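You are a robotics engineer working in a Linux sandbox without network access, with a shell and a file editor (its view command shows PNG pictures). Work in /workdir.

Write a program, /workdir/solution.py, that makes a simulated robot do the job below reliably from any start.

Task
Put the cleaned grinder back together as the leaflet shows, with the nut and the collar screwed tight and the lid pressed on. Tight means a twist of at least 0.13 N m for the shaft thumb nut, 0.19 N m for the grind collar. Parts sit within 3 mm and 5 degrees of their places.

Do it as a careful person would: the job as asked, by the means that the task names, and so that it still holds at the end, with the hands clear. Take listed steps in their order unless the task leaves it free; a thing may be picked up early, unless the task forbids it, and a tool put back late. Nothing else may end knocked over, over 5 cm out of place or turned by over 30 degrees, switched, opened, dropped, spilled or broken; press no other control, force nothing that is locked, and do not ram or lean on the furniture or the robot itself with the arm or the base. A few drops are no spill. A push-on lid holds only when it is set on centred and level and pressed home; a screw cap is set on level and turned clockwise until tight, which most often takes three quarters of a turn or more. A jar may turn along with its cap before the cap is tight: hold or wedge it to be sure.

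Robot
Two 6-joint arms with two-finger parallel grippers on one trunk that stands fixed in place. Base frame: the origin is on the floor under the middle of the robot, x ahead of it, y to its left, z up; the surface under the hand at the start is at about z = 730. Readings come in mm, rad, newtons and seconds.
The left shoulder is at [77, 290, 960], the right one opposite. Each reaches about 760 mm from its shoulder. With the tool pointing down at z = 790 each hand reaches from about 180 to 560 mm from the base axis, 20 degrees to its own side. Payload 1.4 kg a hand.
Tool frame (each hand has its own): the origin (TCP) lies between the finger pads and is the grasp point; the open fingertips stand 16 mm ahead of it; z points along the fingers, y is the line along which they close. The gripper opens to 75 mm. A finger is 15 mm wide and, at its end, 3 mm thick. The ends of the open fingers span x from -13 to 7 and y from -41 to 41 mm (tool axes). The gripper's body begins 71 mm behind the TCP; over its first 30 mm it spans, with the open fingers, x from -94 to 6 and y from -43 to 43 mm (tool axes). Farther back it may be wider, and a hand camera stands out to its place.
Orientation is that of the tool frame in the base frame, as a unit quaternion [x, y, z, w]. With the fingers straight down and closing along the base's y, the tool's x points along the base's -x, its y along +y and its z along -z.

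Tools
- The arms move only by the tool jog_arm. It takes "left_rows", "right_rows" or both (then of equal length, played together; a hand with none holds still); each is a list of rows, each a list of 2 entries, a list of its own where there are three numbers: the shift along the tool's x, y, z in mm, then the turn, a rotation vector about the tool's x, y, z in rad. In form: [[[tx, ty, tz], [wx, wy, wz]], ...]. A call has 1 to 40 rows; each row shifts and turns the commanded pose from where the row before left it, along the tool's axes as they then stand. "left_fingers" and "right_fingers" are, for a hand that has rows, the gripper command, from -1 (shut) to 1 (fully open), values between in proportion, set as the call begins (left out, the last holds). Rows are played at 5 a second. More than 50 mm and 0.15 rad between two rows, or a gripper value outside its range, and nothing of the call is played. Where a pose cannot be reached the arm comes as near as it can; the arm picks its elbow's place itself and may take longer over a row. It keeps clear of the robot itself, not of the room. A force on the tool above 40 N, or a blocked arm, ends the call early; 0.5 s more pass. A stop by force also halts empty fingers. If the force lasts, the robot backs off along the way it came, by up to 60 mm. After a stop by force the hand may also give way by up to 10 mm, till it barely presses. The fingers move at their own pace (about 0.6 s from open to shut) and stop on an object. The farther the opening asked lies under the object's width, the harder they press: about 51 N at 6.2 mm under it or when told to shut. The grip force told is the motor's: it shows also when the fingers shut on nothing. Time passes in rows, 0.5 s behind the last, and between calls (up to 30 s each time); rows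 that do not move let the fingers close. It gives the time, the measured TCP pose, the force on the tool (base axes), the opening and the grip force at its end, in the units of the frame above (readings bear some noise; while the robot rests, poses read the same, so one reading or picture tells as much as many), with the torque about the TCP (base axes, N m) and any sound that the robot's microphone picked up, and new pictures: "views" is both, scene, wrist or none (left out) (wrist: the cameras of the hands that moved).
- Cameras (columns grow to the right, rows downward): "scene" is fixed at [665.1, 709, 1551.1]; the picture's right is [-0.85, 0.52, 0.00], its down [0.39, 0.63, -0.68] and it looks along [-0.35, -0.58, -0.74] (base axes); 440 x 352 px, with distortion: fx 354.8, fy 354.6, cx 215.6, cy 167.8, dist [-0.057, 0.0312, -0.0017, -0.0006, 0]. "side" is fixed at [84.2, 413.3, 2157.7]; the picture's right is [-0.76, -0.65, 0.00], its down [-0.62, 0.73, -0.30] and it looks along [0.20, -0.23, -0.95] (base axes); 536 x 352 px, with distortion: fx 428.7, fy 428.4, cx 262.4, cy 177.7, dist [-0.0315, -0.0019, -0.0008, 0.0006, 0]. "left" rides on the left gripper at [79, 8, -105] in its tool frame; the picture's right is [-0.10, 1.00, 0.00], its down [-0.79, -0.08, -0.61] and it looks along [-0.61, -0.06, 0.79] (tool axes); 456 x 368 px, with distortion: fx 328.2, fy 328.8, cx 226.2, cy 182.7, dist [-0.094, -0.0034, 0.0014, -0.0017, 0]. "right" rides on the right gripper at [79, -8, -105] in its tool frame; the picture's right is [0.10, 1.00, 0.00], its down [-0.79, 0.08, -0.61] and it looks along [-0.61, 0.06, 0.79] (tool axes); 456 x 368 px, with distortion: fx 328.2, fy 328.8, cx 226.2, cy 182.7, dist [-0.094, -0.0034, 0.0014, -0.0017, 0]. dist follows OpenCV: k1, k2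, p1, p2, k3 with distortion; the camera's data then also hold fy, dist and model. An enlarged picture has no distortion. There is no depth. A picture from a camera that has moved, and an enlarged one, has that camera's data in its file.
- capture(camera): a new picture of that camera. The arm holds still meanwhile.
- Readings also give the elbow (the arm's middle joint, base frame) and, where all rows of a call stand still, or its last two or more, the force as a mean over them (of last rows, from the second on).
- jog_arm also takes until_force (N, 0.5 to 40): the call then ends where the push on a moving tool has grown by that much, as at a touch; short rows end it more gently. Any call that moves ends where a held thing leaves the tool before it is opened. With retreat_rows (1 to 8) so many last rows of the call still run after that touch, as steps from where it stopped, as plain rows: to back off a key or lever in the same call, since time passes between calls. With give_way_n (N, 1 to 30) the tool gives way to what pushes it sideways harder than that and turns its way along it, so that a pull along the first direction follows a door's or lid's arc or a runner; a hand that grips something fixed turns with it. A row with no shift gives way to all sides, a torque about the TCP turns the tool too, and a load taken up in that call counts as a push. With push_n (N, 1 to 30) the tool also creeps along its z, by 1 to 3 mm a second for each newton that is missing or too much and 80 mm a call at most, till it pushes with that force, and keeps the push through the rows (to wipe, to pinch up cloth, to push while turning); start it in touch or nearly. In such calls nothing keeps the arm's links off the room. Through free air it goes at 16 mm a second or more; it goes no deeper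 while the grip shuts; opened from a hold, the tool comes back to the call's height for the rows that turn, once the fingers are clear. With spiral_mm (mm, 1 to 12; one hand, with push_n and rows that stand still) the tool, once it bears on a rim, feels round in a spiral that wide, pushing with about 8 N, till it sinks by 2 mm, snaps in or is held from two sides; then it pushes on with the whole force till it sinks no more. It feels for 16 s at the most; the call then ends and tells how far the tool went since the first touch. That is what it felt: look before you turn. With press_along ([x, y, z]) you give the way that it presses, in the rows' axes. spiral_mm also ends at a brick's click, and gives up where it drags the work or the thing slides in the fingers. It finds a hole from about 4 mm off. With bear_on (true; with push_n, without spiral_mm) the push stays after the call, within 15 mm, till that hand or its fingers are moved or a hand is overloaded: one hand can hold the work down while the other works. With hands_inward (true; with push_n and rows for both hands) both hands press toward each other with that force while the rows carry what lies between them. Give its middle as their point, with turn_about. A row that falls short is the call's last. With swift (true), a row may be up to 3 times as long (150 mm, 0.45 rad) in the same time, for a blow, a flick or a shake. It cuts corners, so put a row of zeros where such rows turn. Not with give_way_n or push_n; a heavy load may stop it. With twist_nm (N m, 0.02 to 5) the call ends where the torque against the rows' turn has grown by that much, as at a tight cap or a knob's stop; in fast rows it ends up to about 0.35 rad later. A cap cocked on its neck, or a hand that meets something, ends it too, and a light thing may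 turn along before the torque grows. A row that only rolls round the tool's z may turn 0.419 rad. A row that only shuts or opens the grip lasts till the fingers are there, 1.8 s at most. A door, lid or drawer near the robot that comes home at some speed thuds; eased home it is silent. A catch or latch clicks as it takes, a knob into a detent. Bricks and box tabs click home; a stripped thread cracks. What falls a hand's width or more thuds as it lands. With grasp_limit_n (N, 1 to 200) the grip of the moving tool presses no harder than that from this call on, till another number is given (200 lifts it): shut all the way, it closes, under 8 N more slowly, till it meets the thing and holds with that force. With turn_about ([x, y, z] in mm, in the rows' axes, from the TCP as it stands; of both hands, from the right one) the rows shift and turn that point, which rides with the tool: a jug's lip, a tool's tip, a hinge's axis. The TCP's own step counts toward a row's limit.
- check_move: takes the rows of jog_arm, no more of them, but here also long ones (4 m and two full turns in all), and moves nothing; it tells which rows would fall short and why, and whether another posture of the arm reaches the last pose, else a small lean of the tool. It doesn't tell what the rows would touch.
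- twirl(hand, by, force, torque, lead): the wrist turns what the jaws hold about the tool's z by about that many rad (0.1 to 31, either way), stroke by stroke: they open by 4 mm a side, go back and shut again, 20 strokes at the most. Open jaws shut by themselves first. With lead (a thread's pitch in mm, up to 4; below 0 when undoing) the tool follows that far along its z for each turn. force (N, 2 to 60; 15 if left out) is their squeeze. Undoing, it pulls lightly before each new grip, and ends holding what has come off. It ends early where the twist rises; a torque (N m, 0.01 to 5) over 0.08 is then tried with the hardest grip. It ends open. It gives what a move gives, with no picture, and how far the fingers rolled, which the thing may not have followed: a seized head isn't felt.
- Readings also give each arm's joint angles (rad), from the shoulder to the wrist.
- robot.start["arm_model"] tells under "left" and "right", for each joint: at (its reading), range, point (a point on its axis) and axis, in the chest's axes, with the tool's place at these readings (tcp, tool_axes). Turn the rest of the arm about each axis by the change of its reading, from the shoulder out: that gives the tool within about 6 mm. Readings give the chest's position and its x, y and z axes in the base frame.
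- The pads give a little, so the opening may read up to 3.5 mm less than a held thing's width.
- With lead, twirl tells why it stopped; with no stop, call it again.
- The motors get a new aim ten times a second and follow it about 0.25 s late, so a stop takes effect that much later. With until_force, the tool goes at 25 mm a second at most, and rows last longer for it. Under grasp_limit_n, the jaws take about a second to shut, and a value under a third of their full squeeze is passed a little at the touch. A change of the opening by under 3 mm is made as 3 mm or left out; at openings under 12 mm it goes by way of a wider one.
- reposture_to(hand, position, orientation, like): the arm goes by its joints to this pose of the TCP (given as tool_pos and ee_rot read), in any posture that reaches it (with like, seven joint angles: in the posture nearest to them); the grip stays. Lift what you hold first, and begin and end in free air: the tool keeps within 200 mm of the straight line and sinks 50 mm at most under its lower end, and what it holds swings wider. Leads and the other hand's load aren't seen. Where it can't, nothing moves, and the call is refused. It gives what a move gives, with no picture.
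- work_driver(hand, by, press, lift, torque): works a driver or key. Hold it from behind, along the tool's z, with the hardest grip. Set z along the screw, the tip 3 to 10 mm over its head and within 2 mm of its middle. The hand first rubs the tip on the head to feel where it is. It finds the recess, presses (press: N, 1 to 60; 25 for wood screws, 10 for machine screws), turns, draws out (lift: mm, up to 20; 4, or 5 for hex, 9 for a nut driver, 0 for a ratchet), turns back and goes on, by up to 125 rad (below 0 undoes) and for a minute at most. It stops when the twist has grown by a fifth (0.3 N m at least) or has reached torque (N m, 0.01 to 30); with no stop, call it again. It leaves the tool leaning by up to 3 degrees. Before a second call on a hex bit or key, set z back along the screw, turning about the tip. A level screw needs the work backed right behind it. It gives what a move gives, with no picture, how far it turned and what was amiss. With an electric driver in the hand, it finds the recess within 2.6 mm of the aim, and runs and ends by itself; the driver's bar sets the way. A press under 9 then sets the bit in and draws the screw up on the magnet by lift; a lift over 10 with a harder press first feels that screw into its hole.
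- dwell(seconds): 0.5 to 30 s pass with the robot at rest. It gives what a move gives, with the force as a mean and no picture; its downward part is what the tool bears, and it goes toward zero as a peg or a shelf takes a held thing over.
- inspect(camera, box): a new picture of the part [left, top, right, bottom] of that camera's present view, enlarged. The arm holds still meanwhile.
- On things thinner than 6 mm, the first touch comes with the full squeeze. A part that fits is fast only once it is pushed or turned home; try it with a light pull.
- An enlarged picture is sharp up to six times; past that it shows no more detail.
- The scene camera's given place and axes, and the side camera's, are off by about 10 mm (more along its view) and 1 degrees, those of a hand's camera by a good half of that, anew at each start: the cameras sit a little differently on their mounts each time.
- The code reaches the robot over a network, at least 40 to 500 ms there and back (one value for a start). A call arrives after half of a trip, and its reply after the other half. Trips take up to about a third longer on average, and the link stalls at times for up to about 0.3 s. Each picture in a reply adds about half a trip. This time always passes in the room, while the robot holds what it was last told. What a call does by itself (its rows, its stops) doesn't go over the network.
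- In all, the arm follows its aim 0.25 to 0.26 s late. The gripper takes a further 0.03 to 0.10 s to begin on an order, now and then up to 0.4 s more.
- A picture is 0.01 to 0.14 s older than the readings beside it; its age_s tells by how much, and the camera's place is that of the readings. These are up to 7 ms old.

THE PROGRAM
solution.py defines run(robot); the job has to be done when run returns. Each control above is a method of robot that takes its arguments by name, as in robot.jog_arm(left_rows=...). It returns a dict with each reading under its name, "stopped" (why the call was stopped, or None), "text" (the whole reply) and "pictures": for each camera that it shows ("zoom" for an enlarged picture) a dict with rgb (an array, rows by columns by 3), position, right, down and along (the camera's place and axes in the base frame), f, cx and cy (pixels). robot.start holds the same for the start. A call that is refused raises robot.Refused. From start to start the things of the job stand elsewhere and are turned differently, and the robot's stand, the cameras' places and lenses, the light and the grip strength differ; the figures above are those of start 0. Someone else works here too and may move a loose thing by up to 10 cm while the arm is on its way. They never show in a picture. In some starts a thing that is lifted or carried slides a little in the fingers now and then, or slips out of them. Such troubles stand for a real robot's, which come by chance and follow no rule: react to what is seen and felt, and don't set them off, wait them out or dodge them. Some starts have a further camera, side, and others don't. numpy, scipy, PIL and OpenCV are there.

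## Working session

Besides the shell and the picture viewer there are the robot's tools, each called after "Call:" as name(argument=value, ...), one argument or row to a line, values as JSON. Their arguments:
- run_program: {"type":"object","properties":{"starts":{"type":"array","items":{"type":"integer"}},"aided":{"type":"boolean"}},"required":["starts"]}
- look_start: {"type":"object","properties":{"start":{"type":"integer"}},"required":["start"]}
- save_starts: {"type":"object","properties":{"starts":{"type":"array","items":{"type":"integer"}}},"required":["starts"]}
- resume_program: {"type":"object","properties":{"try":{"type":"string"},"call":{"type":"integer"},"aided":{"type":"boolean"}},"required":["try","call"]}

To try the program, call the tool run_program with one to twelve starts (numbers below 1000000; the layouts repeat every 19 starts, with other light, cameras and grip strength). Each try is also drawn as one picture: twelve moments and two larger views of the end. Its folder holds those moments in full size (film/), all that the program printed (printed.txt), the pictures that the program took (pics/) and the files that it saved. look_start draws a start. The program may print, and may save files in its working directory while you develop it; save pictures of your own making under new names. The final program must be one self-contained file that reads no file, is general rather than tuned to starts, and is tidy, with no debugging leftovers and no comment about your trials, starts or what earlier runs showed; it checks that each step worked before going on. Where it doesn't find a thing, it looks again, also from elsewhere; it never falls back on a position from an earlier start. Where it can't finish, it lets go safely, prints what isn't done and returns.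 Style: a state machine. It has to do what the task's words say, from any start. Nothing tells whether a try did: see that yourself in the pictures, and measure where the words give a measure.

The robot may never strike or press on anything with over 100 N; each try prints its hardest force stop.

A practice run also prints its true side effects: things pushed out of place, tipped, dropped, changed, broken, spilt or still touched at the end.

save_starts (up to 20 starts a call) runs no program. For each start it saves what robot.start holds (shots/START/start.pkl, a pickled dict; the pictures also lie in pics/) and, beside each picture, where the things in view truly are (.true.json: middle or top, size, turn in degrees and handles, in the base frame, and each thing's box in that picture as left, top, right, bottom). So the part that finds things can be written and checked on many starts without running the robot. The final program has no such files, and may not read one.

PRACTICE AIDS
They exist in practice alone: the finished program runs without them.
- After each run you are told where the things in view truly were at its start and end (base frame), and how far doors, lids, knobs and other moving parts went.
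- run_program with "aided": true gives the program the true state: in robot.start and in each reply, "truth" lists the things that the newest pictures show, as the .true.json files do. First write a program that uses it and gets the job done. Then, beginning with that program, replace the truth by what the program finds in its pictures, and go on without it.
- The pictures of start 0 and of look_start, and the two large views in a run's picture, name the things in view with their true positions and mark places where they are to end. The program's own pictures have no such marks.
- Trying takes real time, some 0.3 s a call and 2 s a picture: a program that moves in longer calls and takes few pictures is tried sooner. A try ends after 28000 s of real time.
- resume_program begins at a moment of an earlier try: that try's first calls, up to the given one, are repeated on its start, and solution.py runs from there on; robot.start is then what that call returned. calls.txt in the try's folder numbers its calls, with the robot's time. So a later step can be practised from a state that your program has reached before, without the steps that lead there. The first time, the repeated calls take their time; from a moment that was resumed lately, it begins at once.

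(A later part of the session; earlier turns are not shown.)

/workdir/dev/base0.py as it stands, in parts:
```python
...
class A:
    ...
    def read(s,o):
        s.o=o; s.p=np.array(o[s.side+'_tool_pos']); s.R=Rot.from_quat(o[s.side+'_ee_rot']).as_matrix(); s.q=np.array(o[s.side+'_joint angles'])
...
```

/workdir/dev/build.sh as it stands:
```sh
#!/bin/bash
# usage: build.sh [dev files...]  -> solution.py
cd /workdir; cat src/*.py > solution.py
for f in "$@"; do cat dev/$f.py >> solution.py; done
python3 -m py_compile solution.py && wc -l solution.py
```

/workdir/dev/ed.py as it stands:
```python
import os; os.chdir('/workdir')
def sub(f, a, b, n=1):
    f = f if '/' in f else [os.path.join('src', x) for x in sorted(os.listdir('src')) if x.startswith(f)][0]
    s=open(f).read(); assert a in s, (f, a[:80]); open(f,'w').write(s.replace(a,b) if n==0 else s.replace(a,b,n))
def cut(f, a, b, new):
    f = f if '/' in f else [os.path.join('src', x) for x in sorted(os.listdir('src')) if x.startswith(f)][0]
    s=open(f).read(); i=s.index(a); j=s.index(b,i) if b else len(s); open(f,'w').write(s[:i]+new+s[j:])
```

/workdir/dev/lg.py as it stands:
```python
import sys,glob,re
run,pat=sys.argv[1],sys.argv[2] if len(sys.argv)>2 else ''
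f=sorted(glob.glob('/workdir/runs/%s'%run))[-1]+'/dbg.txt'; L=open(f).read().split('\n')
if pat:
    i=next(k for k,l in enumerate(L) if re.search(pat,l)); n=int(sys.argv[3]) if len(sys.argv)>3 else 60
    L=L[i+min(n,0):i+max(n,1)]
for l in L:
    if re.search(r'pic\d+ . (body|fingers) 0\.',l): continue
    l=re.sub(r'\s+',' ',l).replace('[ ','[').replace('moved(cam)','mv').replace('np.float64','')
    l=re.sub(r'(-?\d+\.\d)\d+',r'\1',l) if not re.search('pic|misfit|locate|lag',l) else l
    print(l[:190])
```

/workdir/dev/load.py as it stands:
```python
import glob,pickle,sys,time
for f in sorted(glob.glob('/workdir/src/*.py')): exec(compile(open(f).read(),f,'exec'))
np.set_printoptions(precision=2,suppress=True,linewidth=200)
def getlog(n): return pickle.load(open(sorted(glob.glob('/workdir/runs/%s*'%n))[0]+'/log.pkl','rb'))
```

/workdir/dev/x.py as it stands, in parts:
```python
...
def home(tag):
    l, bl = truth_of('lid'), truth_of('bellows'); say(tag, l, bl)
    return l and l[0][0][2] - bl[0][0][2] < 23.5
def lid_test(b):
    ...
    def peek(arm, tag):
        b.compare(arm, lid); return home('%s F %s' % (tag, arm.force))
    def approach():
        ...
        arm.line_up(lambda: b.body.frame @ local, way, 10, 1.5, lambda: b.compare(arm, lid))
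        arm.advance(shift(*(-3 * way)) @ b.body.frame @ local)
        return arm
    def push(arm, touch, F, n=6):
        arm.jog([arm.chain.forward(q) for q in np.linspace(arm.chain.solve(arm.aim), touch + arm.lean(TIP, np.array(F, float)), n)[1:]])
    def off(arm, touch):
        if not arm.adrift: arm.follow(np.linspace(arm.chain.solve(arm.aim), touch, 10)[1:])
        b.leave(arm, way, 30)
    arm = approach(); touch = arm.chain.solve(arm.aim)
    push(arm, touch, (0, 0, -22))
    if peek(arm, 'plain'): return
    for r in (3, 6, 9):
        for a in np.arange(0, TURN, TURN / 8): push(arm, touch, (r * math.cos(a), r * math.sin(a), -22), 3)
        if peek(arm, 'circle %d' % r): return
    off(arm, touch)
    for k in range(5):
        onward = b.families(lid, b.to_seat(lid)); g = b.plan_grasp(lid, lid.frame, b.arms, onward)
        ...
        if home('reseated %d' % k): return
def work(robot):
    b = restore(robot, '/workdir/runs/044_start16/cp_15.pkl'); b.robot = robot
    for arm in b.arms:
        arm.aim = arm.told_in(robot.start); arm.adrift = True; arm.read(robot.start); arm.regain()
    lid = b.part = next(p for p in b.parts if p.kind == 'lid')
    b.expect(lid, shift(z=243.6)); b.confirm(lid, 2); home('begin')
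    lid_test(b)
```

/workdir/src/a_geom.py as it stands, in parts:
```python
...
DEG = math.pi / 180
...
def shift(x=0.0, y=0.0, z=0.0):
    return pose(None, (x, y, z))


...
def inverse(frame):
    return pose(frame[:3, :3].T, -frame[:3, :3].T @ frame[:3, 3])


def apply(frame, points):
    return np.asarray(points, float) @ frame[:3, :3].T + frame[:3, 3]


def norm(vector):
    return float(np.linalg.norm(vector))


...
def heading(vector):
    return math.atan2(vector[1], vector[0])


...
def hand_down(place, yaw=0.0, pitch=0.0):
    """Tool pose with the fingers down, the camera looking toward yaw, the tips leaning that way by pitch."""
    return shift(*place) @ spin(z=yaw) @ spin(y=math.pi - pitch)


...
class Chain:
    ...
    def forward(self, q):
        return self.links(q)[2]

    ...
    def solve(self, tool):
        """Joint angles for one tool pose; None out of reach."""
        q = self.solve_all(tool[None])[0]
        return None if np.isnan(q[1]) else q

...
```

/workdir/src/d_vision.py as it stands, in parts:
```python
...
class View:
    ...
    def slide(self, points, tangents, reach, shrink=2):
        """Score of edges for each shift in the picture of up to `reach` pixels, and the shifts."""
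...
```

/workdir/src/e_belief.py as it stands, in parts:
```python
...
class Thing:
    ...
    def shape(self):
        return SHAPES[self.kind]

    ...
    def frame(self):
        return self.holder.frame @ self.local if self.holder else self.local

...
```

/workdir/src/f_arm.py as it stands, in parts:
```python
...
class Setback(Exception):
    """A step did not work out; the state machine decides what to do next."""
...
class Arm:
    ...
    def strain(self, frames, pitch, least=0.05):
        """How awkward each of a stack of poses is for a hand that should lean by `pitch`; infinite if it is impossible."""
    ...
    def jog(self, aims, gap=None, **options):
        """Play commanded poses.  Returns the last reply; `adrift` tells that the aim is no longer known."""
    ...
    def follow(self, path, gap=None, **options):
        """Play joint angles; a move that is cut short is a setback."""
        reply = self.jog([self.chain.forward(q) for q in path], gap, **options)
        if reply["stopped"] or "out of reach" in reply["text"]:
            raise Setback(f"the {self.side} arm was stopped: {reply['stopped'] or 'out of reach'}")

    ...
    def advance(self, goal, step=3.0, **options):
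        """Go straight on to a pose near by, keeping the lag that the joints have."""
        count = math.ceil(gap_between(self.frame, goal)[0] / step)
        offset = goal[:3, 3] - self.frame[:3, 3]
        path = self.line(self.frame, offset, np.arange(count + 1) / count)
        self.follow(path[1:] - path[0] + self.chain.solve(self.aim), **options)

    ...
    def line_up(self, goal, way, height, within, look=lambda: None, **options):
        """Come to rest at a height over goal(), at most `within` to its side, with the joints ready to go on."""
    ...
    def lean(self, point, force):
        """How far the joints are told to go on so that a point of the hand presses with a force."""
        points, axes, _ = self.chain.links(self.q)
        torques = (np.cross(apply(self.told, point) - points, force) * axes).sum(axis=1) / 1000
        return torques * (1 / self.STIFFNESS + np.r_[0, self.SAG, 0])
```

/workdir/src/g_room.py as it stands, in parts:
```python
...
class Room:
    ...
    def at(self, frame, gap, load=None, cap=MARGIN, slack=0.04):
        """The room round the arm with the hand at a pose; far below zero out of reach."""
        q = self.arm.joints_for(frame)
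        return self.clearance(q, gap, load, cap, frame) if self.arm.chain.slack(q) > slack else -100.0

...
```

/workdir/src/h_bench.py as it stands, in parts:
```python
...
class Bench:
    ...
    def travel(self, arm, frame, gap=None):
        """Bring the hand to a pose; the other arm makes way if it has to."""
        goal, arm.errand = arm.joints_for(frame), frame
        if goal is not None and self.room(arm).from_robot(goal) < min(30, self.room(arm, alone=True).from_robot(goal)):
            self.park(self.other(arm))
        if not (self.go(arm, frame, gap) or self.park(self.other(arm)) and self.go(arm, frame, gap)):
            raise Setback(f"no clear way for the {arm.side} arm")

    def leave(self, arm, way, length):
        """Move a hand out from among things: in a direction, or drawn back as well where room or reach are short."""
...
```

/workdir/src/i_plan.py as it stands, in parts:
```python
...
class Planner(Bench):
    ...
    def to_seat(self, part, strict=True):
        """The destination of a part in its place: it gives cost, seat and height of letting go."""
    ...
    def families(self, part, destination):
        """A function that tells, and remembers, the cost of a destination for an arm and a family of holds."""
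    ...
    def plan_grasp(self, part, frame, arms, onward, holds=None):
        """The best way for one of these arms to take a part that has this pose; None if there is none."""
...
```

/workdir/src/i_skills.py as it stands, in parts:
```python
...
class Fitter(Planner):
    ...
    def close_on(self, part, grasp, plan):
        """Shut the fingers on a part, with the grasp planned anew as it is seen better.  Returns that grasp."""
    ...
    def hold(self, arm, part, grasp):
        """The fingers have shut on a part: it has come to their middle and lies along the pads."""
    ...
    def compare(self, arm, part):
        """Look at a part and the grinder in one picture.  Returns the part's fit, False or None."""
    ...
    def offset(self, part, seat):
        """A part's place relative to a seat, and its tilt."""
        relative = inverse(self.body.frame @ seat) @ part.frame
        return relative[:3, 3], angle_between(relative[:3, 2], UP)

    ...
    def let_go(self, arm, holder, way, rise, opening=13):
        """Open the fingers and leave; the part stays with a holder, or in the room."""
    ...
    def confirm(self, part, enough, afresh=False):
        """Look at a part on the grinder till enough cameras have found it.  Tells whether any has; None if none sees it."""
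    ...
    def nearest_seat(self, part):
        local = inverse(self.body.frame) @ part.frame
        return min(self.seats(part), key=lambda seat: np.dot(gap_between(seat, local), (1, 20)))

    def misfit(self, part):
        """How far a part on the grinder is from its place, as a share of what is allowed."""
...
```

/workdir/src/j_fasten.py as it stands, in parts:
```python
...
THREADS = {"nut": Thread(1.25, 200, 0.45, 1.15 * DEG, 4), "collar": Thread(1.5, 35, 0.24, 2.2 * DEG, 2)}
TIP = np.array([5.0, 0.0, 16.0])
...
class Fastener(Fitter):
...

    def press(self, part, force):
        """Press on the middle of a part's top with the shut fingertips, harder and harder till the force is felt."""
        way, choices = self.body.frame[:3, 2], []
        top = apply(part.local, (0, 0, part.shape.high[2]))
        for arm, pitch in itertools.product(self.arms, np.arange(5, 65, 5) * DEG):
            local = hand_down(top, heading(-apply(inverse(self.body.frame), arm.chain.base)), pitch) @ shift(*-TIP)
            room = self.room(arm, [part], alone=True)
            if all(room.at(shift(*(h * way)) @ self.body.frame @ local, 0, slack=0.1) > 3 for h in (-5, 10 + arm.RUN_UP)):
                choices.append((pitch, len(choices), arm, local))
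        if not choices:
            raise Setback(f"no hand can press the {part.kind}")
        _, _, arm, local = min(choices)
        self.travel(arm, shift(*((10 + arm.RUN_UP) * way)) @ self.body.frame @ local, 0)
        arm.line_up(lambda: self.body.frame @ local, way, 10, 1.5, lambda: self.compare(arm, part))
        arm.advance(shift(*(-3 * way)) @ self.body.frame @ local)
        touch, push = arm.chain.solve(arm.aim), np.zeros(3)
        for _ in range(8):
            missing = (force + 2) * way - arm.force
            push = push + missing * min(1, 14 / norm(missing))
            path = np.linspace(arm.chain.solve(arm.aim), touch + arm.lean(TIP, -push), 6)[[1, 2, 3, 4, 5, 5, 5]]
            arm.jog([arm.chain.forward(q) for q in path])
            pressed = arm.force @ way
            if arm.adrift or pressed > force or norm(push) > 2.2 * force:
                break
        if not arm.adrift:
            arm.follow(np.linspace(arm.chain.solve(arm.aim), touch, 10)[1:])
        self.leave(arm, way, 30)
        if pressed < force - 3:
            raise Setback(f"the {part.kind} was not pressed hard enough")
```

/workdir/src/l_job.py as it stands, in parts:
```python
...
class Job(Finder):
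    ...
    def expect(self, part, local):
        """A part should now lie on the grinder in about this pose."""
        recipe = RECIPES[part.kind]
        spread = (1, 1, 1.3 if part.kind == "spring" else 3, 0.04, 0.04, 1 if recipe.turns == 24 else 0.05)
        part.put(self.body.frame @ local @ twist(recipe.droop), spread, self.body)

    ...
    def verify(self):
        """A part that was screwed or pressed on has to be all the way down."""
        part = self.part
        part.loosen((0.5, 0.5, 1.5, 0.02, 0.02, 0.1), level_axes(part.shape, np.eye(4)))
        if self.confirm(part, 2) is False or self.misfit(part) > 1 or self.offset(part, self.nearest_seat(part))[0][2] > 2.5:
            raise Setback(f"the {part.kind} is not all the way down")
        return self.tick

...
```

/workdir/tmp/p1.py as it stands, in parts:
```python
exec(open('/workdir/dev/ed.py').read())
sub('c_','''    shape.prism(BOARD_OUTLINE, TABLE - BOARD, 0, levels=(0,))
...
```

Call:
resume_program(
  try="044_start16",
  call=361,
  aided=true,
)

```text
start 16: the program ran to its end; ended at 604 s after 0 calls; force stops 0; side effects: none; picture: runs/045_start16/film.png
truly, at the start (base frame, mm): blue grinder body middle [448.0, -36.0, 827.0], turned 7.0 degrees; catch cup middle [431.0, 167.0, 769.0], turned 116.0 degrees; grinder chute middle [691.0, 231.0, 741.0], turned 160.0 degrees; brass sweeper middle [396.0, 350.0, 746.0], turned 139.0 degrees; cone burr middle [496.0, 340.0, 748.0], turned -108.0 degrees; white spacer middle [475.0, 398.0, 750.0], turned -89.0 degrees; carrier spring middle [470.0, 246.0, 747.0], turned 86.0 degrees; red burr carrier middle [528.0, 221.0, 752.0], turned 88.0 degrees; ring burr middle [612.0, 416.0, 751.0], turned 28.0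 degrees; orange bean guard middle [484.0, -263.0, 755.0], turned 146.0 degrees; blue hopper middle [353.0, -312.0, 758.0], turned 12.0 degrees; rubber bellows middle [576.0, -85.0, 759.0], turned -160.0 degrees; shaft thumb nut middle [362.0, 512.0, 736.0], turned 33.0 degrees; grind collar middle [676.0, -52.0, 760.0], turned 84.0 degrees; walnut bellows lid middle [636.0, -301.0, 749.0], turned -153.0 degrees; grinder parts board middle [501.0, 23.0, 749.0], turned -89.0 degrees
truly, at the end (base frame, mm): blue grinder body middle [448.0, -35.0, 827.0], turned 7.0 degrees; catch cup middle [431.0, 167.0, 769.0], turned 116.0 degrees; grinder chute middle [691.0, 231.0, 741.0], turned 160.0 degrees; brass sweeper middle [396.0, 350.0, 746.0], turned 139.0 degrees; cone burr middle [496.0, 340.0, 748.0], turned -108.0 degrees; white spacer middle [475.0, 398.0, 750.0], turned -89.0 degrees; carrier spring middle [470.0, 246.0, 747.0], turned 86.0 degrees; red burr carrier middle [528.0, 221.0, 752.0], turned 88.0 degrees; ring burr middle [612.0, 416.0, 751.0], turned 28.0 degrees; orange bean guard middle [484.0, -263.0, 755.0], turned 146.0 degrees; blue hopper middle [443.0, 2.0, 937.0], turned 57.0 degrees; rubber bellows middle [444.0, 1.0, 968.0], turned -157.0 degrees; shaft thumb nut middle [362.0, 512.0, 736.0], turned 33.0 degrees; grind collar middle [443.0, 2.0, 905.0], turned 80.0 degrees; walnut bellows lid middle [443.0, 1.0, 993.0], turned -108.0 degrees; grinder parts board middle [501.0, 23.0, 749.0], turned -89.0 degrees
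KeyError: 'Short'
[c0 t0 r630]
```

```bash
cd /workdir; sed -i 's/^def work(robot):$/Short = Job\ndef work(robot):/' dev/x.py; dev/build.sh dbg e_common e_job x
```

```text
3135 solution.py
```

Call:
resume_program(
  try="044_start16",
  call=361,
  aided=true,
)

```text
start 16: the program ran to its end; ended at 645 s after 45 calls; force stops 0; side effects: gr bellows on the floor; gr lid on the floor; gr hopper is still touched; picture: runs/046_start16/film.png
truly, at the start (base frame, mm): blue grinder body middle [448.0, -36.0, 827.0], turned 7.0 degrees; catch cup middle [431.0, 167.0, 769.0], turned 116.0 degrees; grinder chute middle [691.0, 231.0, 741.0], turned 160.0 degrees; brass sweeper middle [396.0, 350.0, 746.0], turned 139.0 degrees; cone burr middle [496.0, 340.0, 748.0], turned -108.0 degrees; white spacer middle [475.0, 398.0, 750.0], turned -89.0 degrees; carrier spring middle [470.0, 246.0, 747.0], turned 86.0 degrees; red burr carrier middle [528.0, 221.0, 752.0], turned 88.0 degrees; ring burr middle [612.0, 416.0, 751.0], turned 28.0 degrees; orange bean guard middle [484.0, -263.0, 755.0], turned 146.0 degrees; blue hopper middle [353.0, -312.0, 758.0], turned 12.0 degrees; rubber bellows middle [576.0, -85.0, 759.0], turned -160.0 degrees; shaft thumb nut middle [362.0, 512.0, 736.0], turned 33.0 degrees; grind collar middle [676.0, -52.0, 760.0], turned 84.0 degrees; walnut bellows lid middle [636.0, -301.0, 749.0], turned -153.0 degrees; grinder parts board middle [501.0, 23.0, 749.0], turned -89.0 degrees
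truly, at the end (base frame, mm): blue grinder body middle [448.0, -35.0, 827.0], turned 7.0 degrees; catch cup middle [431.0, 167.0, 769.0], turned 116.0 degrees; grinder chute middle [691.0, 231.0, 741.0], turned 160.0 degrees; brass sweeper middle [396.0, 350.0, 746.0], turned 139.0 degrees; cone burr middle [496.0, 340.0, 748.0], turned -108.0 degrees; white spacer middle [475.0, 398.0, 750.0], turned -89.0 degrees; carrier spring middle [470.0, 246.0, 747.0], turned 86.0 degrees; red burr carrier middle [528.0, 221.0, 752.0], turned 88.0 degrees; ring burr middle [612.0, 416.0, 751.0], turned 28.0 degrees; orange bean guard middle [484.0, -263.0, 755.0], turned 146.0 degrees; blue hopper middle [88.0, 74.0, 158.0], turned 91.0 degrees; rubber bellows middle [70.0, -485.0, 33.0], turned 94.0 degrees; shaft thumb nut middle [362.0, 512.0, 736.0], turned 33.0 degrees; grind collar middle [444.0, 2.0, 905.0], turned 84.0 degrees; walnut bellows lid middle [70.0, -485.0, 9.0], turned 43.0 degrees; grinder parts board middle [501.0, 23.0, 749.0], turned -89.0 degrees
begin [([443.0, 1.0, 993.0], -108.0, 0)] [([444.0, 1.0, 968.0], -157.0, 0)]
plain F [ 0.1 -1.7 20.7] [([444.0, 1.0, 993.0], -108.0, 0)] [([444.0, 1.0, 968.0], -157.0, 0)]
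circle 3 F [-3.9  0.2 20.5] [([444.0, 1.0, 993.0], -108.0, 0)] [([444.0, 1.0, 968.0], -157.0, 0)]
circle 6 F [-5.9  2.7 20.7] [([444.0, 1.0, 993.0], -108.0, 0)] [([444.0, 1.0, 968.0], -157.0, 0)]
circle 9 F [-3.2 -2.1  0.3] [([70.0, -485.0, 9.0], 43.0, 180)] [([70.0, -485.0, 33.0], 94.0, 180)]
[c45 t644 r58]
```

```bash
cd /workdir; python3 - <<'EOF'
s=open('dev/x.py').read()
i=s.index("    arm = approach(); touch"); j=s.index("Short = Job")
s=s[:i]+'''    def pull(tag):
        onward = b.families(lid, b.to_seat(lid)); g = b.plan_grasp(lid, lid.frame, b.arms, onward)
        g = b.close_on(lid, g, lambda arms: b.plan_grasp(lid, lid.frame, arms, onward)); arm = g.arm; b.hold(arm, lid, g)
        peek(arm, tag + ' gripped')
        start = arm.frame
        for k in range(3):
            arm.slide(2.5 * way); peek(arm, tag + ' lifted %.1f' % (arm.frame[2, 3] - start[2, 3]))
            if arm.frame[2, 3] - start[2, 3] > 3: break
        arm.advance(shift(z=-1) @ start); peek(arm, tag + ' back')
        b.let_go(arm, b.body, way, 35); b.expect(lid, shift(z=243.6)); b.confirm(lid, 2); home(tag + ' left')
    pull('unpressed')
    b.press(lid, 25); b.confirm(lid, 1); home('pressed')
    pull('pressed')
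'''+s[j:]
open('dev/x.py','w').write(s)
EOF
dev/build.sh dbg e_common e_job x
```

```text
3123 solution.py
```

Call:
resume_program(
  try="044_start16",
  call=361,
  aided=true,
)

```text
start 16: the program ran to its end; ended at 664 s after 55 calls; force stops 0; side effects: none; picture: runs/047_start16/film.png
truly, at the start (base frame, mm): blue grinder body middle [448.0, -36.0, 827.0], turned 7.0 degrees; catch cup middle [431.0, 167.0, 769.0], turned 116.0 degrees; grinder chute middle [691.0, 231.0, 741.0], turned 160.0 degrees; brass sweeper middle [396.0, 350.0, 746.0], turned 139.0 degrees; cone burr middle [496.0, 340.0, 748.0], turned -108.0 degrees; white spacer middle [475.0, 398.0, 750.0], turned -89.0 degrees; carrier spring middle [470.0, 246.0, 747.0], turned 86.0 degrees; red burr carrier middle [528.0, 221.0, 752.0], turned 88.0 degrees; ring burr middle [612.0, 416.0, 751.0], turned 28.0 degrees; orange bean guard middle [484.0, -263.0, 755.0], turned 146.0 degrees; blue hopper middle [353.0, -312.0, 758.0], turned 12.0 degrees; rubber bellows middle [576.0, -85.0, 759.0], turned -160.0 degrees; shaft thumb nut middle [362.0, 512.0, 736.0], turned 33.0 degrees; grind collar middle [676.0, -52.0, 760.0], turned 84.0 degrees; walnut bellows lid middle [636.0, -301.0, 749.0], turned -153.0 degrees; grinder parts board middle [501.0, 23.0, 749.0], turned -89.0 degrees
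truly, at the end (base frame, mm): blue grinder body middle [448.0, -35.0, 827.0], turned 7.0 degrees; catch cup middle [431.0, 167.0, 769.0], turned 116.0 degrees; grinder chute middle [691.0, 231.0, 741.0], turned 160.0 degrees; brass sweeper middle [396.0, 350.0, 746.0], turned 139.0 degrees; cone burr middle [496.0, 340.0, 748.0], turned -108.0 degrees; white spacer middle [475.0, 398.0, 750.0], turned -89.0 degrees; red burr carrier middle [528.0, 221.0, 752.0], turned 88.0 degrees; ring burr middle [612.0, 416.0, 751.0], turned 28.0 degrees; orange bean guard middle [484.0, -263.0, 755.0], turned 146.0 degrees; blue hopper middle [443.0, 3.0, 937.0], turned 57.0 degrees; rubber bellows middle [442.0, 3.0, 968.0], turned -156.0 degrees; shaft thumb nut middle [362.0, 512.0, 736.0], turned 33.0 degrees; grind collar middle [443.0, 2.0, 905.0], turned 80.0 degrees; walnut bellows lid middle [442.0, 2.0, 993.0], turned -108.0 degrees; grinder parts board middle [501.0, 23.0, 749.0], turned -89.0 degrees
begin [([443.0, 1.0, 993.0], -108.0, 0)] [([444.0, 1.0, 968.0], -157.0, 0)]
unpressed gripped F [-0.2 -0.1  0.8] [([443.0, 1.0, 993.0], -109.0, 0)] [([444.0, 1.0, 968.0], -157.0, 0)]
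unpressed lifted 2.2 F [-4.3  2.4 -2.2] [([444.0, 1.0, 997.0], -109.0, 0)] [([444.0, 1.0, 968.0], -157.0, 0)]
unpressed back F [ 1.2 -0.7  1. ] [([444.0, 1.0, 993.0], -109.0, 0)] [([444.0, 1.0, 968.0], -157.0, 0)]
unpressed left [([444.0, 1.0, 993.0], -109.0, 0)] [([444.0, 1.0, 968.0], -157.0, 0)]
pressed [([444.0, 1.0, 993.0], -109.0, 0)] [([444.0, 1.0, 968.0], -157.0, 0)]
pressed gripped F [-0.1  1.1 -0.1] [([443.0, 1.0, 993.0], -108.0, 0)] [([443.0, 1.0, 969.0], -156.0, 0)]
pressed lifted 2.2 F [-1.2  0.2 -1. ] [([443.0, 1.0, 995.0], -108.0, 1)] [([443.0, 2.0, 971.0], -156.0, 1)]
pressed lifted 1.7 F [-0.8  1.2 -2.4] [([442.0, 2.0, 996.0], -108.0, 1)] [([442.0, 2.0, 971.0], -156.0, 1)]
pressed lifted 3.9 F [-0.6  1.7 -1.2] [([442.0, 2.0, 998.0], -108.0, 1)] [([442.0, 2.0, 974.0], -156.0, 1)]
pressed back F [ 0.6 -1.2  0.2] [([442.0, 2.0, 996.0], -108.0, 1)] [([442.0, 2.0, 972.0], -156.0, 1)]
pressed left [([442.0, 2.0, 993.0], -108.0, 0)] [([442.0, 3.0, 968.0], -156.0, 0)]
[c55 t664 r57]
```

```bash
cd /workdir; for s in 17 6; do echo "--- $s"; python3 dev/lg.py 042_start$s '== press_lid' 60 | grep -v "pic[0-9]" | cut -c1-330; done; grep -A12 "== press_lid" runs/042_start17/dbg.txt | grep "jog_arm" | head -3
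```

```text
--- 17
== press_lid lid [c1427 t1822 r3380]
 glide miss [1.5 0.0 2.0] bias [1.2 0.0 1.6]
 advance miss [-2.6 -0.0 -5.1 ]
 lean ask [-0.7 -1.9 -13.8] F [2.2 -2. 1.6] z 1013.6
 lean ask [-1.8 -2.9 -27.7] F [2.3 0.9 13.9] z 1005.5
 [1434 jog_arm] stops so far: 1 | stopped in row 7 (left hand): the arm was blocked (hand on something outside); the commanded pose is now the measured one STOP:stopped in row 7 (left hand):
! lid: the lid was not pressed hard enough [c1435 t1839 r3418]
 File "solution.py", line 2840, in press_lid
 self.press(self.part, self.LID_FORCE)
 ~~~~~~~~~~^^^^^^^^^^^^^^^^^^^^^^^^^^^
 File "solution.py", line 2976, in g
 t = time.process_time(); r = f(self, *a, **k); x = show(self, r, time.process_time() - t, *a, **k)
 ~^^^^^^^^^^^^^^^
 File "solution.py", line 2316, in press
 raise Setback(f"the {part.kind} was not pressed hard enough")

SETBACK 2 call 1435
Setback: the lid was not pressed hard enough.
== recover lid [c1435 t1839 r3418]
== check lid [c1437 t1842 r3420]
 confirm True
 offset [0.9 0.0 0.4] tilt 0.8
 misfit 0.34 true []
 misfit 0.34 true []
== press_lid lid [c1438 t1842 r3421]
 glide miss [-0.7 -1.7 2.4] bias [-0.6 -1.4 1.9]
 glide miss [1.0 0.6 1.3] bias [-0.0 -1.0 2.6]
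 advance miss [-1.8 0.2 -4.6]
 lean ask [-0.8 -1.6 -13.8] F [1.9 -1.2 2.3] z 1012.8
 lean ask [-3.2 -2.4 -27.6] F [0.3 1. 11.6] z 1005.6
 [1447 jog_arm] stops so far: 2 | stopped in row 7 (left hand): the arm was blocked (hand on something outside); the commanded pose is now the measured one STOP:stopped in row 7 (left hand):
! lid: the lid was not pressed hard enough [c1448 t1859 r3460]
 File "solution.py", line 2840, in press_lid
 self.press(self.part, self.LID_FORCE)
 ~~~~~~~~~~^^^^^^^^^^^^^^^^^^^^^^^^^^^
 File "solution.py", line 2976, in g
 t = time.process_time(); r = f(self, *a, **k); x = show(self, r, time.process_time() - t, *a, **k)
 ~^^^^^^^^^^^^^^^
 File "solution.py", line 2316, in press
 raise Setback(f"the {part.kind} was not pressed hard enough")

SETBACK 3 call 1448
Setback: the lid was not pressed hard enough.
== recover lid [c1448 t1859 r3460]
--- 6
== press_lid lid [c1630 t2640 r5508]
 glide miss [0.0 -0.7 1.2] bias [0.0 -0.5 1.0]
 advance miss [-2.7 -1.7 -4.6 ]
 lean ask [0.2 -0.4 -13.9] F [2.1 0.5 1.8] z 1012.0
 lean ask [-0.4 -1.1 -27.9] F [0.7 0.6 15.9] z 1006.8
 lean ask [0.9 -1. -34.6] F [3. 1.5 25.2] z 995.3
 lean ask [-2.0 -1.7 -36.7] F [-1.5 0.6 29.9] z 993.4
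 [1638 jog_arm] stops so far: 1 | stopped in row 7 (right hand): the arm was blocked (hand on something outside); the commanded pose is now the measured one STOP:stopped in row 7 (right hand
! lid: the lid was not pressed hard enough [c1639 t2659 r5559]
 File "solution.py", line 2840, in press_lid
 self.press(self.part, self.LID_FORCE)
 ~~~~~~~~~~^^^^^^^^^^^^^^^^^^^^^^^^^^^
 File "solution.py", line 2976, in g
 t = time.process_time(); r = f(self, *a, **k); x = show(self, r, time.process_time() - t, *a, **k)
 ~^^^^^^^^^^^^^^^
 File "solution.py", line 2316, in press
 raise Setback(f"the {part.kind} was not pressed hard enough")

SETBACK 6 call 1639
Setback: the lid was not pressed hard enough.
== recover lid [c1639 t2659 r5559]
== check lid [c1641 t2662 r5560]
 confirm True
 offset [-0.1 0.3 1.6 ] tilt 1.0
 misfit 0.15 true [([2.1, 0.4, 242.7], 4)]
 misfit 0.15 true [([2.1, 0.4, 242.7], 4)]
== press_lid lid [c1643 t2662 r5562]
 glide miss [0.8 0.1 2.4] bias [0.6 0.0 1.9]
 advance miss [-2.1 -1.6 -4.8]
 lean ask [0.1 -0.5 -13.9] F [1.8 0.2 2.2] z 1012.3
 lean ask [-0.4 -1.5 -27.9] F [0.9 0.1 14.5] z 1006.6
 lean ask [-0.8 -2.0 -34.9] F [1.1 0.9 24.9] z 995.6
 [1651 jog_arm] stops so far: 2 | stopped in row 7 (right hand): the arm was blocked (hand on something outside); the commanded pose is now the measured one STOP:stopped in row 7 (right hand
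! lid: the lid was not pressed hard enough [c1652 t2679 r5602]
 File "solution.py", line 2840, in press_lid
 self.press(self.part, self.LID_FORCE)
 ~~~~~~~~~~^^^^^^^^^^^^^^^^^^^^^^^^^^^
 File "solution.py", line 2976, in g
 t = time.process_time(); r = f(self, *a, **k); x = show(self, r, time.process_time() - t, *a, **k)
 ~^^^^^^^^^^^^^^^
 File "solution.py", line 2316, in press
 raise Setback(f"the {part.kind} was not pressed hard enough")

SETBACK 7 call 1652
   [1434 jog_arm] stops so far: 1 | stopped in row 7 (left hand): the arm was blocked (hand on something outside); the commanded pose is now the measured one STOP:stopped in row 7 (left hand): the arm was blocked (hand on something outside); the commanded pose is now the measured one
   [1473 jog_arm] stops so far: 4 | stopped in row 7 (left hand): the arm was blocked (hand on something outside); the commanded pose is now the measured one STOP:stopped in row 7 (left hand): the arm was blocked (hand on something outside); the commanded pose is now the measured one
```

```bash
cd /workdir; cat dev/ol.py dev/sim.py | head -90; grep -h "blocked" runs/04*/dbg.txt | cut -c1-120 | sed 's/\[[0-9]* /[/; s/so far: [0-9]*//' | sort | uniq -c; sed -n 1428,1436p runs/042_start17/calls.txt;  sed -n 1632,1640p runs/042_start6/calls.txt
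```

```text
exec(open('/workdir/dev/load.py').read())
class Fake:
    class Refused(Exception): pass
    def check_move(s,**k): return {}
def restore(path):
    class U(pickle.Unpickler):
        def persistent_load(s, p): return Fake() if p == 'robot' else SHAPES['trunk'] if p == 'trunk!' else hand_shape(0) if p == 'hand!' else globals()[p]
    return U(open('/workdir/runs/'+path, 'rb')).load()
def place_arm(arm,F,gap=None):
    arm.adrift=True; arm.note(arm.chain.forward(arm.joints_for(F))); arm.aim=arm.told
    if gap is not None: arm.gap=gap
def why(b,arm,q,load=True):
    F=arm.frame_at(q); balls=arm.balls(q,arm.gap,F); n=len(balls)
    if arm.load: balls=np.vstack([balls,moved(F,arm.load_balls())])
    out=[]
    for t in b.things:
        if t is arm.load: continue
        d=t.shape.distance(apply(inverse(t.frame),balls[:,:3]),70)-balls[:,3]
        if d.min()<14: out.append('%s %.1f %s'%(t.kind,d.min(),'load' if d.argmin()>=n else 'link%d'%d.argmin() if d.argmin()<12 else 'hand'))
    return out,'robot %.0f alone %.0f slack %.2f'%(b.room(arm).from_robot(q),b.room(arm,alone=True).from_robot(q),arm.chain.slack(q))
# ideal kinematic robot with no pictures, for exercising code paths
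exec(open('/workdir/dev/ol.py').read())
import traceback
class Ideal(Fake):
    def __init__(s,b): s.b=b; s.n=0; s.width=None
    def reply(s,arm,T,gap):
        q=arm.chain.solve(T); ang=np.zeros(7); ang[Chain.JOINTS]=q if q is not None else arm.q
        return {'stopped':None,'text':'',arm.side+'_ee_rot':Rotation.from_matrix(T[:3,:3]).as_quat(),arm.side+'_tool_pos':T[:3,3],arm.side+'_joint angles':ang.tolist(),arm.side+'_finger_gap':gap,arm.side+'_contact_force':[0,0,getattr(s,'fz',0)]}
    def jog_arm(s,**k):
        s.n+=1; arm=s.b.arms['right_rows' in k]; T=arm.aim
        for a,w in k[arm.side+'_rows']: T=T@twist(np.r_[a,w])
        gap=arm.gap
        if arm.side+'_fingers' in k:
            gap=37.5*(1+k[arm.side+'_fingers'])
            if gap<0.1 and 'grasp_limit_n' in k and s.width: gap=s.width
        return s.reply(arm,T,gap)
    def reposture_to(s,hand,position,orientation,like):
        arm=s.b.arms[hand=='right']; return s.reply(arm,pose(Rotation.from_quat(orientation).as_matrix(),position),arm.gap)
def ideal(path):
    b=restore(path); r=Ideal(b); b.robot=r
    for a in b.arms: a.robot=r; a.squash=1.0; a.force=np.zeros(3); a.spoilt=[]
    return b
Bench.sight=lambda s,arm,things,*a,**k:[True]*len(things)
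_co=Fitter.close_on
def co(s,part,grasp,plan):
    def p(arms):
        g=plan(arms)
        if g: s.robot.width=g.width-1
        return g
    g=_co(s,part,grasp,p); print('   grasp',g.arm.side,'cost %.1f width %.1f'%(g.cost,g.width),'pad',apply(g.local,PAD),'pitch %.0f'%(angle_between((part.frame@g.local)[:3,2],-UP)/DEG)); return g
Fitter.close_on=co
def step(b,n=9,until=('check',)):
    st=b.decide; print({k:v[0] for k,v in b.stages(b.part).items()})
    for i in range(n*2):
        t=time.process_time(); name=st.__name__
        if name in until: break
        try: st=st()
        except Exception as e: print('EXC',name,e); print(''.join(traceback.format_tb(e.__traceback__)[-3:])); return
        if name!='decide': print(name,'%.1fs'%(time.process_time()-t),'direct',b.direct,'at',b.part.middle,'up',b.part.frame[2,:3],'calls',b.robot.n,flush=True)
     10    [jog_arm] stops  | stopped in row 7 (left hand): the arm was blocked (hand on something outside); the 
      9    [jog_arm] stops  | stopped in row 7 (left hand): the arm was blocked (hand on something outside); the c
      2    [jog_arm] stops  | stopped in row 7 (right hand): the arm was blocked (hand on something outside); the 
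1428 1826.4 s jog_arm
1429 1828.5 s jog_arm
1430 1831.0 s jog_arm
1431 1831.2 s inspect
1432 1833.1 s jog_arm
1433 1835.2 s jog_arm
1434 1837.8 s jog_arm
1435 1839.1 s jog_arm
1436 1840.4 s jog_arm
1632 2645.8 s jog_arm
1633 2646.0 s inspect
1634 2648.0 s jog_arm
1635 2650.2 s jog_arm
1636 2652.3 s jog_arm
1637 2654.5 s jog_arm
1638 2657.2 s jog_arm
1639 2658.8 s jog_arm
1640 2660.2 s jog_arm
```

```bash
cd /workdir; cat > tmp/e.py <<'EOF'
exec(open('/workdir/dev/ed.py').read())
cut('j_', '    def press(self, part, force):', None, '''    def press(self, part, force):
        """Press on the middle of a part's top with the shut fingertips, harder and harder till the force is felt.

        A stop takes the force away before it can be read; the arm was then held up against all that was asked of it.
        """
        way, choices = self.body.frame[:3, 2], []
        top = apply(part.local, (0, 0, part.shape.high[2]))
        for arm, pitch in itertools.product(self.arms, np.arange(5, 65, 5) * DEG):
            local = hand_down(top, heading(-apply(inverse(self.body.frame), arm.chain.base)), pitch) @ shift(*-TIP)
            frames = np.array([shift(*(h * way)) @ self.body.frame @ local for h in (-5, 10 + arm.RUN_UP)])
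            room = self.room(arm, [part], alone=True)
            if all(room.at(frame, 0, slack=0.1) > 3 for frame in frames):
                choices.append((pitch + min(arm.strain(frames, 0)[1], 9), len(choices), arm, local))
        if not choices:
            raise Setback(f"no hand can press the {part.kind}")
        _, _, arm, local = min(choices)
        self.travel(arm, shift(*((10 + arm.RUN_UP) * way)) @ self.body.frame @ local, 0)
        arm.line_up(lambda: self.body.frame @ local, way, 10, 1.5, lambda: self.compare(arm, part))
        arm.advance(shift(*(-3 * way)) @ self.body.frame @ local)
        touch, push, felt = arm.chain.solve(arm.aim), np.zeros(3), arm.force
        while felt @ way < force and norm(push) < 1.7 * force:
            missing = (force + 2) * way - felt
            push = push + missing * min(1, 14 / norm(missing))
            path = np.linspace(arm.chain.solve(arm.aim), touch + arm.lean(TIP, -push), 6)[[1, 2, 3, 4, 5, 5, 5]]
            stopped = arm.jog([arm.chain.forward(q) for q in path])["stopped"]
            felt = 0.88 * push if stopped else arm.force
            if arm.adrift and not stopped or arm.frame[:3, 3] @ way < (self.body.frame @ local)[:3, 3] @ way - 30:
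                break
        if not arm.adrift:
            arm.follow(np.linspace(arm.chain.solve(arm.aim), touch, 10)[1:])
        self.leave(arm, way, 30)
        if felt @ way < force - 3:
            raise Setback(f"the {part.kind} was not pressed hard enough")
''')
sub('l_', '''        if self.confirm(part, 2) is False or self.misfit(part) > 1 or self.offset(part, self.nearest_seat(part))[0][2] > 2.5:
''', '''        found, height = self.confirm(part, 2), self.offset(part, self.nearest_seat(part))[0][2]
        if found is False or self.misfit(part) > 1 or part.kind in THREADS and height > 2.5:
''')
EOF
python3 tmp/e.py; python3 dev/lg.py 042_start6 '== seat bellows' 120 | cut -c1-150
```

```text
== seat bellows [c1236 t1858 r2822]
 pic182 r body FAIL mv [0. 0. 0.] err [-1.4 1.6 0.2] tilt 3.8/4
 pic182 r collar 0.74/173 mv [1.8 0.4 -0.5] err [-1.3 2.4 0.3] tilt 4.0/4
 pic182 r hopper 0.70/354 mv [-0.3 0.3 -1.1] err [-1.1 1.5 0.6] tilt 4.7/4
 pic182 r bellows 0.64/425 mv [-0.3 -0.9 2.6] err [3. 4.2 -0.8] tilt 5.1/5
 pic183 r body FAIL mv [0. 0. 0.] err [-1.5 1.7 0.2] tilt 3.8/4
 pic183 r collar 0.69/90 mv [-0.8 -0.3 -0.5] err [-1.4 2.3 0.3] tilt 3.9/4
 pic183 r hopper 0.75/369 mv [0.2 -0.3 -0. ] err [-1. 1.5 0.5] tilt 4.5/4
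 pic183 r bellows 0.52/426 mv [-0. -0.2 -0.3] err [3.5 3.2 -1.5] tilt 3.9/4
 pic184 l body FAIL mv [0. 0. 0.] err [-1.6 1.7 0.2] tilt 3.8/4
 pic184 l collar FAIL mv [0. 0. 0.] err [-1.4 2.3 0.3] tilt 3.9/4
 pic184 l hopper 0.68/436 mv [-0.4 -0.7 -0.6] err [-1.1 1.5 0.4] tilt 4.4/4
 pic184 l bellows FAIL mv [0. 0. 0.] err [2.5 3.2 -1.5] tilt 3.9/4
 glide miss [1.2 1.3 3.1] bias [1.0 1.0 2.5]
 pic185 r body FAIL mv [0. 0. 0.] err [-1.6 1.7 0.2] tilt 3.8/4
 pic185 r collar 0.62/139 mv [-1. 0.4 0. ] err [-1.4 2.3 0.3] tilt 3.9/4
 pic185 r hopper 0.60/204 mv [0. 0.4 -0. ] err [-0.8 1.5 0.5] tilt 4.2/4
 pic185 r bellows 0.53/398 mv [-0. -0.1 0.1] err [2.8 3.7 -1.6] tilt 4.2/4
 pic186 l body FAIL mv [0. 0. 0.] err [-1.6 1.6 0.2] tilt 3.8/4
 pic186 l collar FAIL mv [0. 0. 0.] err [-1.4 2.3 0.3] tilt 3.9/4
 pic186 l hopper 0.55/241 mv [0.2 0.4 0.3] err [-0.8 1.5 0.5] tilt 4.3/4
 pic186 l bellows FAIL mv [0. 0. 0.] err [2.8 2.7 -1.6] tilt 4.2/4
 glide miss [0.8 -0.5 1.4] bias [1.4 0.7 3.2]
 glide miss [-0.6 -1.5 0.1] bias [1.2 0.1 3.3]
 pic187 r body FAIL mv [0. 0. 0.] err [-1.6 1.6 0.2] tilt 3.8/4
 pic187 r collar 0.63/235 mv [0.6 0. 0. ] err [-1.4 2.3 0.3] tilt 3.9/4
 pic187 r hopper 0.64/279 mv [0.1 -0.2 0.1] err [-0.8 1.6 0.4] tilt 4.3/4
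 pic187 r bellows 0.52/425 mv [-0. -0.1 0.1] err [2.5 3. -1.5] tilt 4.3/4
 pic188 l body FAIL mv [0. 0. 0.] err [-1.6 1.6 0.2] tilt 3.8/4
 pic188 l collar FAIL mv [0. 0. 0.] err [-1.4 2.3 0.3] tilt 3.9/4
 pic188 l hopper 0.57/298 mv [-0.1 0.1 -0.1] err [-0.8 1.6 0.4] tilt 4.2/4
 pic188 l bellows FAIL mv [0. 0. 0.] err [2.5 3. -1.5] tilt 4.3/4
 offset [-0.1 0.8 9.0] tilt 0.5
 advance miss [-0.8 -1.4 -1.4]
 offset [1.2 1.1 4.0] tilt 0.2
 wiggle miss [0.2 0.2 -0.3]
 offset [-0.1 0.1 3.1] tilt 0.4
 advance miss [-0. -0.1 -4.2]
 offset [0.0 0.3 3.0] tilt 0.4
 wiggle miss [1.1 -0.6 -1.1]
 offset [-1.0 1.0 3.1] tilt 0.2
 wiggle miss [-0.2 -0.7 -1. ]
 offset [0.4 0.5 3.2] tilt 0.1
 pic189 r body FAIL mv [0. 0. 0.] err [-1.6 1.6 0.2] tilt 3.8/4
 pic189 r collar 0.63/153 mv [-1. -0.6 -0.3] err [-1.4 2.2 0.3] tilt 3.9/4
 pic189 r hopper 0.67/191 mv [0.1 -0.4 0.4] err [-0.7 1.6 0.2] tilt 4.2/4
 pic189 r bellows 0.56/400 mv [-0.5 -0.2 -0.5] err [2.8 2.8 -1.5] tilt 5.3/6
 pic190 l body FAIL mv [0. 0. 0.] err [-1.6 1.5 0.2] tilt 3.8/4
 pic190 l collar FAIL mv [0. 0. 0.] err [-1.4 2.2 0.3] tilt 3.9/4
 pic190 l hopper 0.53/258 mv [0.5 0.2 -0. ] err [-0.6 1.6 0.2] tilt 4.2/4
 pic190 l bellows FAIL mv [0. 0. 0.] err [2.8 2.8 -1.5] tilt 5.3/6
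 offset [-0.8 1.2 3.9] tilt 1.6
 glide miss [-0.6 1.7 2.9] bias [0.6 1.4 5.6]
 pic191 r body FAIL mv [0. 0. 0.] err [-1.6 1.5 0.2] tilt 3.8/4
 pic191 r collar 0.62/129 mv [0.4 0.5 0.2] err [-1.4 2.2 0.3] tilt 3.9/4
 pic191 r hopper 0.64/233 mv [0.2 0.4 -0.2] err [-0.6 1.7 0.3] tilt 4.2/4
 pic191 r bellows 0.58/422 mv [-0.1 0.1 -0.5] err [2.7 2.9 -2.1] tilt 4.5/5
 pic192 l body FAIL mv [0. 0. 0.] err [-1.6 1.6 0.2] tilt 3.8/4
 pic192 l collar FAIL mv [0. 0. 0.] err [-1.5 2.2 0.3] tilt 3.9/4
 pic192 l hopper 0.58/279 mv [0. 0. -0.1] err [-0.6 1.7 0.3] tilt 4.1/4
 pic192 l bellows FAIL mv [0. 0. 0.] err [2.7 1.9 -2. ] tilt 4.5/5
 glide miss [1.5 -1.5 -0.7] bias [1.4 0.7 5.2]
 pic193 r body FAIL mv [0. 0. 0.] err [-1.6 1.6 0.2] tilt 3.8/4
 pic193 r collar 0.63/273 mv [0.3 -0.1 -0.1] err [-1.5 2.3 0.3] tilt 3.8/4
 pic193 r hopper 0.63/274 mv [0.1 -0. 0.1] err [-0.6 1.7 0.3] tilt 4.1/4
 pic193 r bellows 0.58/425 mv [0.1 0. 0. ] err [2.4 2.5 -1.6] tilt 4.5/5
 pic194 l body FAIL mv [0. 0. 0.] err [-1.6 1.6 0.2] tilt 3.8/4
 pic194 l collar FAIL mv [0. 0. 0.] err [-1.5 2.3 0.3] tilt 3.8/4
 pic194 l hopper 0.58/292 mv [0.1 0. -0.1] err [-0.6 1.7 0.3] tilt 4.1/4
 pic194 l bellows FAIL mv [0. 0. 0.] err [2.4 2.5 -1.6] tilt 4.5/5
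 glide miss [0.3 -1.0 -1.6] bias [1.6 0.3 4.6]
 offset [-0.5 1.1 10.5] tilt 0.6
 advance miss [-0.1 -0.9 -2.1]
 offset [0.2 0.9 4.6] tilt 0.1
 wiggle miss [0.8 1.7 0.1]
 offset [-1.4 -1.1 3.3] tilt 0.2
 advance miss [0.2 1.6 -4.5 ]
 offset [-1. -1.3 3.3] tilt 0.1
 wiggle miss [-0.2 0.7 -0.8]
 offset [-0.3 -0.9 3.3] tilt 0.4
 wiggle miss [-0.7 0.6 -1.0]
 offset [0.2 -1. 3.4] tilt 0.2
 pic195 r body FAIL mv [0. 0. 0.] err [-1.6 1.6 0.2] tilt 3.8/4
 pic195 r collar 0.61/297 mv [-0.8 -0.4 -0. ] err [-1.5 2.2 0.3] tilt 3.9/4
 pic195 r hopper 0.67/182 mv [0.1 -0. 0.2] err [-1.5 1.7 0.2] tilt 4.1/4
 pic195 r bellows 0.55/387 mv [0.1 -0.4 0.2] err [3.5 2.1 -1.9] tilt 5.0/5
 pic196 l body FAIL mv [0. 0. 0.] err [-1.6 1.5 0.2] tilt 3.8/4
 pic196 l collar FAIL mv [0. 0. 0.] err [-1.5 2.2 0.3] tilt 3.9/4
 pic196 l hopper FAIL mv [0. 0. 0.] err [-1.5 1.7 0.2] tilt 4.1/4
 pic196 l bellows FAIL mv [0. 0. 0.] err [3.5 2.1 -1.9] tilt 5.0/5
 pic197 l collar 0.64/434 mv [0.7 -2.4 1.3] err [0.3 0.3 -1.7] tilt 4.1/4
 pic197 l hopper 0.68/260 mv [0.5 1. -1.3] err [-0. 1.2 -0.5] tilt 4.5/4
 pic198 l body FAIL mv [0. 0. 0.] err [-0.9 0.8 -0.1] tilt 4.1/4
 pic198 l collar FAIL mv [0. 0. 0.] err [-0.1 1.6 -0.5] tilt 4.3/4
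 pic198 l hopper 0.54/261 mv [0.2 0.5 -1. ] err [-0.3 2.1 0.1] tilt 4.5/4
 pic198 l bellows FAIL mv [0. 0. 0.] err [3.4 2.4 -1.8] tilt 5.0/5
 offset [-1.3 0.7 3.4] tilt 1.5
 glide miss [-0.7 0.9 -0.6] bias [1. 1.0 4.1]
 pic199 r body FAIL mv [0. 0. 0.] err [-1.1 1.5 0.6] tilt 4.1/4
 pic199 r collar 0.65/263 mv [0.7 0.5 -0.2] err [-0.7 3. 0.5] tilt 4.1/4
 pic199 r hopper 0.60/334 mv [-0.1 0.3 -0.3] err [-0.6 2.7 0.5] tilt 4.4/4
 pic199 r bellows 0.54/422 mv [0. 0.1 0.2] err [3.1 3.1 -1.1] tilt 4.7/5
 pic200 l body FAIL mv [0. 0. 0.] err [-1.3 2.2 0.9] tilt 4.0/4
 pic200 l collar FAIL mv [0. 0. 0.] err [-0.7 3. 0.5] tilt 4.2/4
 pic200 l hopper 0.56/295 mv [0.1 -0.1 0. ] err [-0.5 2.8 0.4] tilt 4.4/4
 pic200 l bellows FAIL mv [0. 0. 0.] err [3.1 3.2 -1.1] tilt 4.7/5
 glide miss [-0.1 -0.0 0.2] bias [0.9 1.0 4.2]
 offset [-0.5 -0.0 8.7] tilt 0.8
 advance miss [-0.2 -0.3 -1.5]
 offset [-0.4 0.1 4.0] tilt 0.8
 wiggle miss [0.5 1.4 -0.1]
 offset [-1.1 -1.0 3.0] tilt 0.2
 advance miss [1.1 -0.2 -3.8]
 offset [-1.2 0.5 2.7] tilt 0.0
 wiggle miss [0.0 -0.4 -1.5]
 offset [-0.1 0.2 3.3] tilt 0.3
 wiggle miss [0.4 -0.4 -0.7]
 offset [-0.4 0.7 2.9] tilt 0.3
 pic201 r body FAIL mv [0. 0. 0.] err [-1.3 2.2 0.9] tilt 4.0/4
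```

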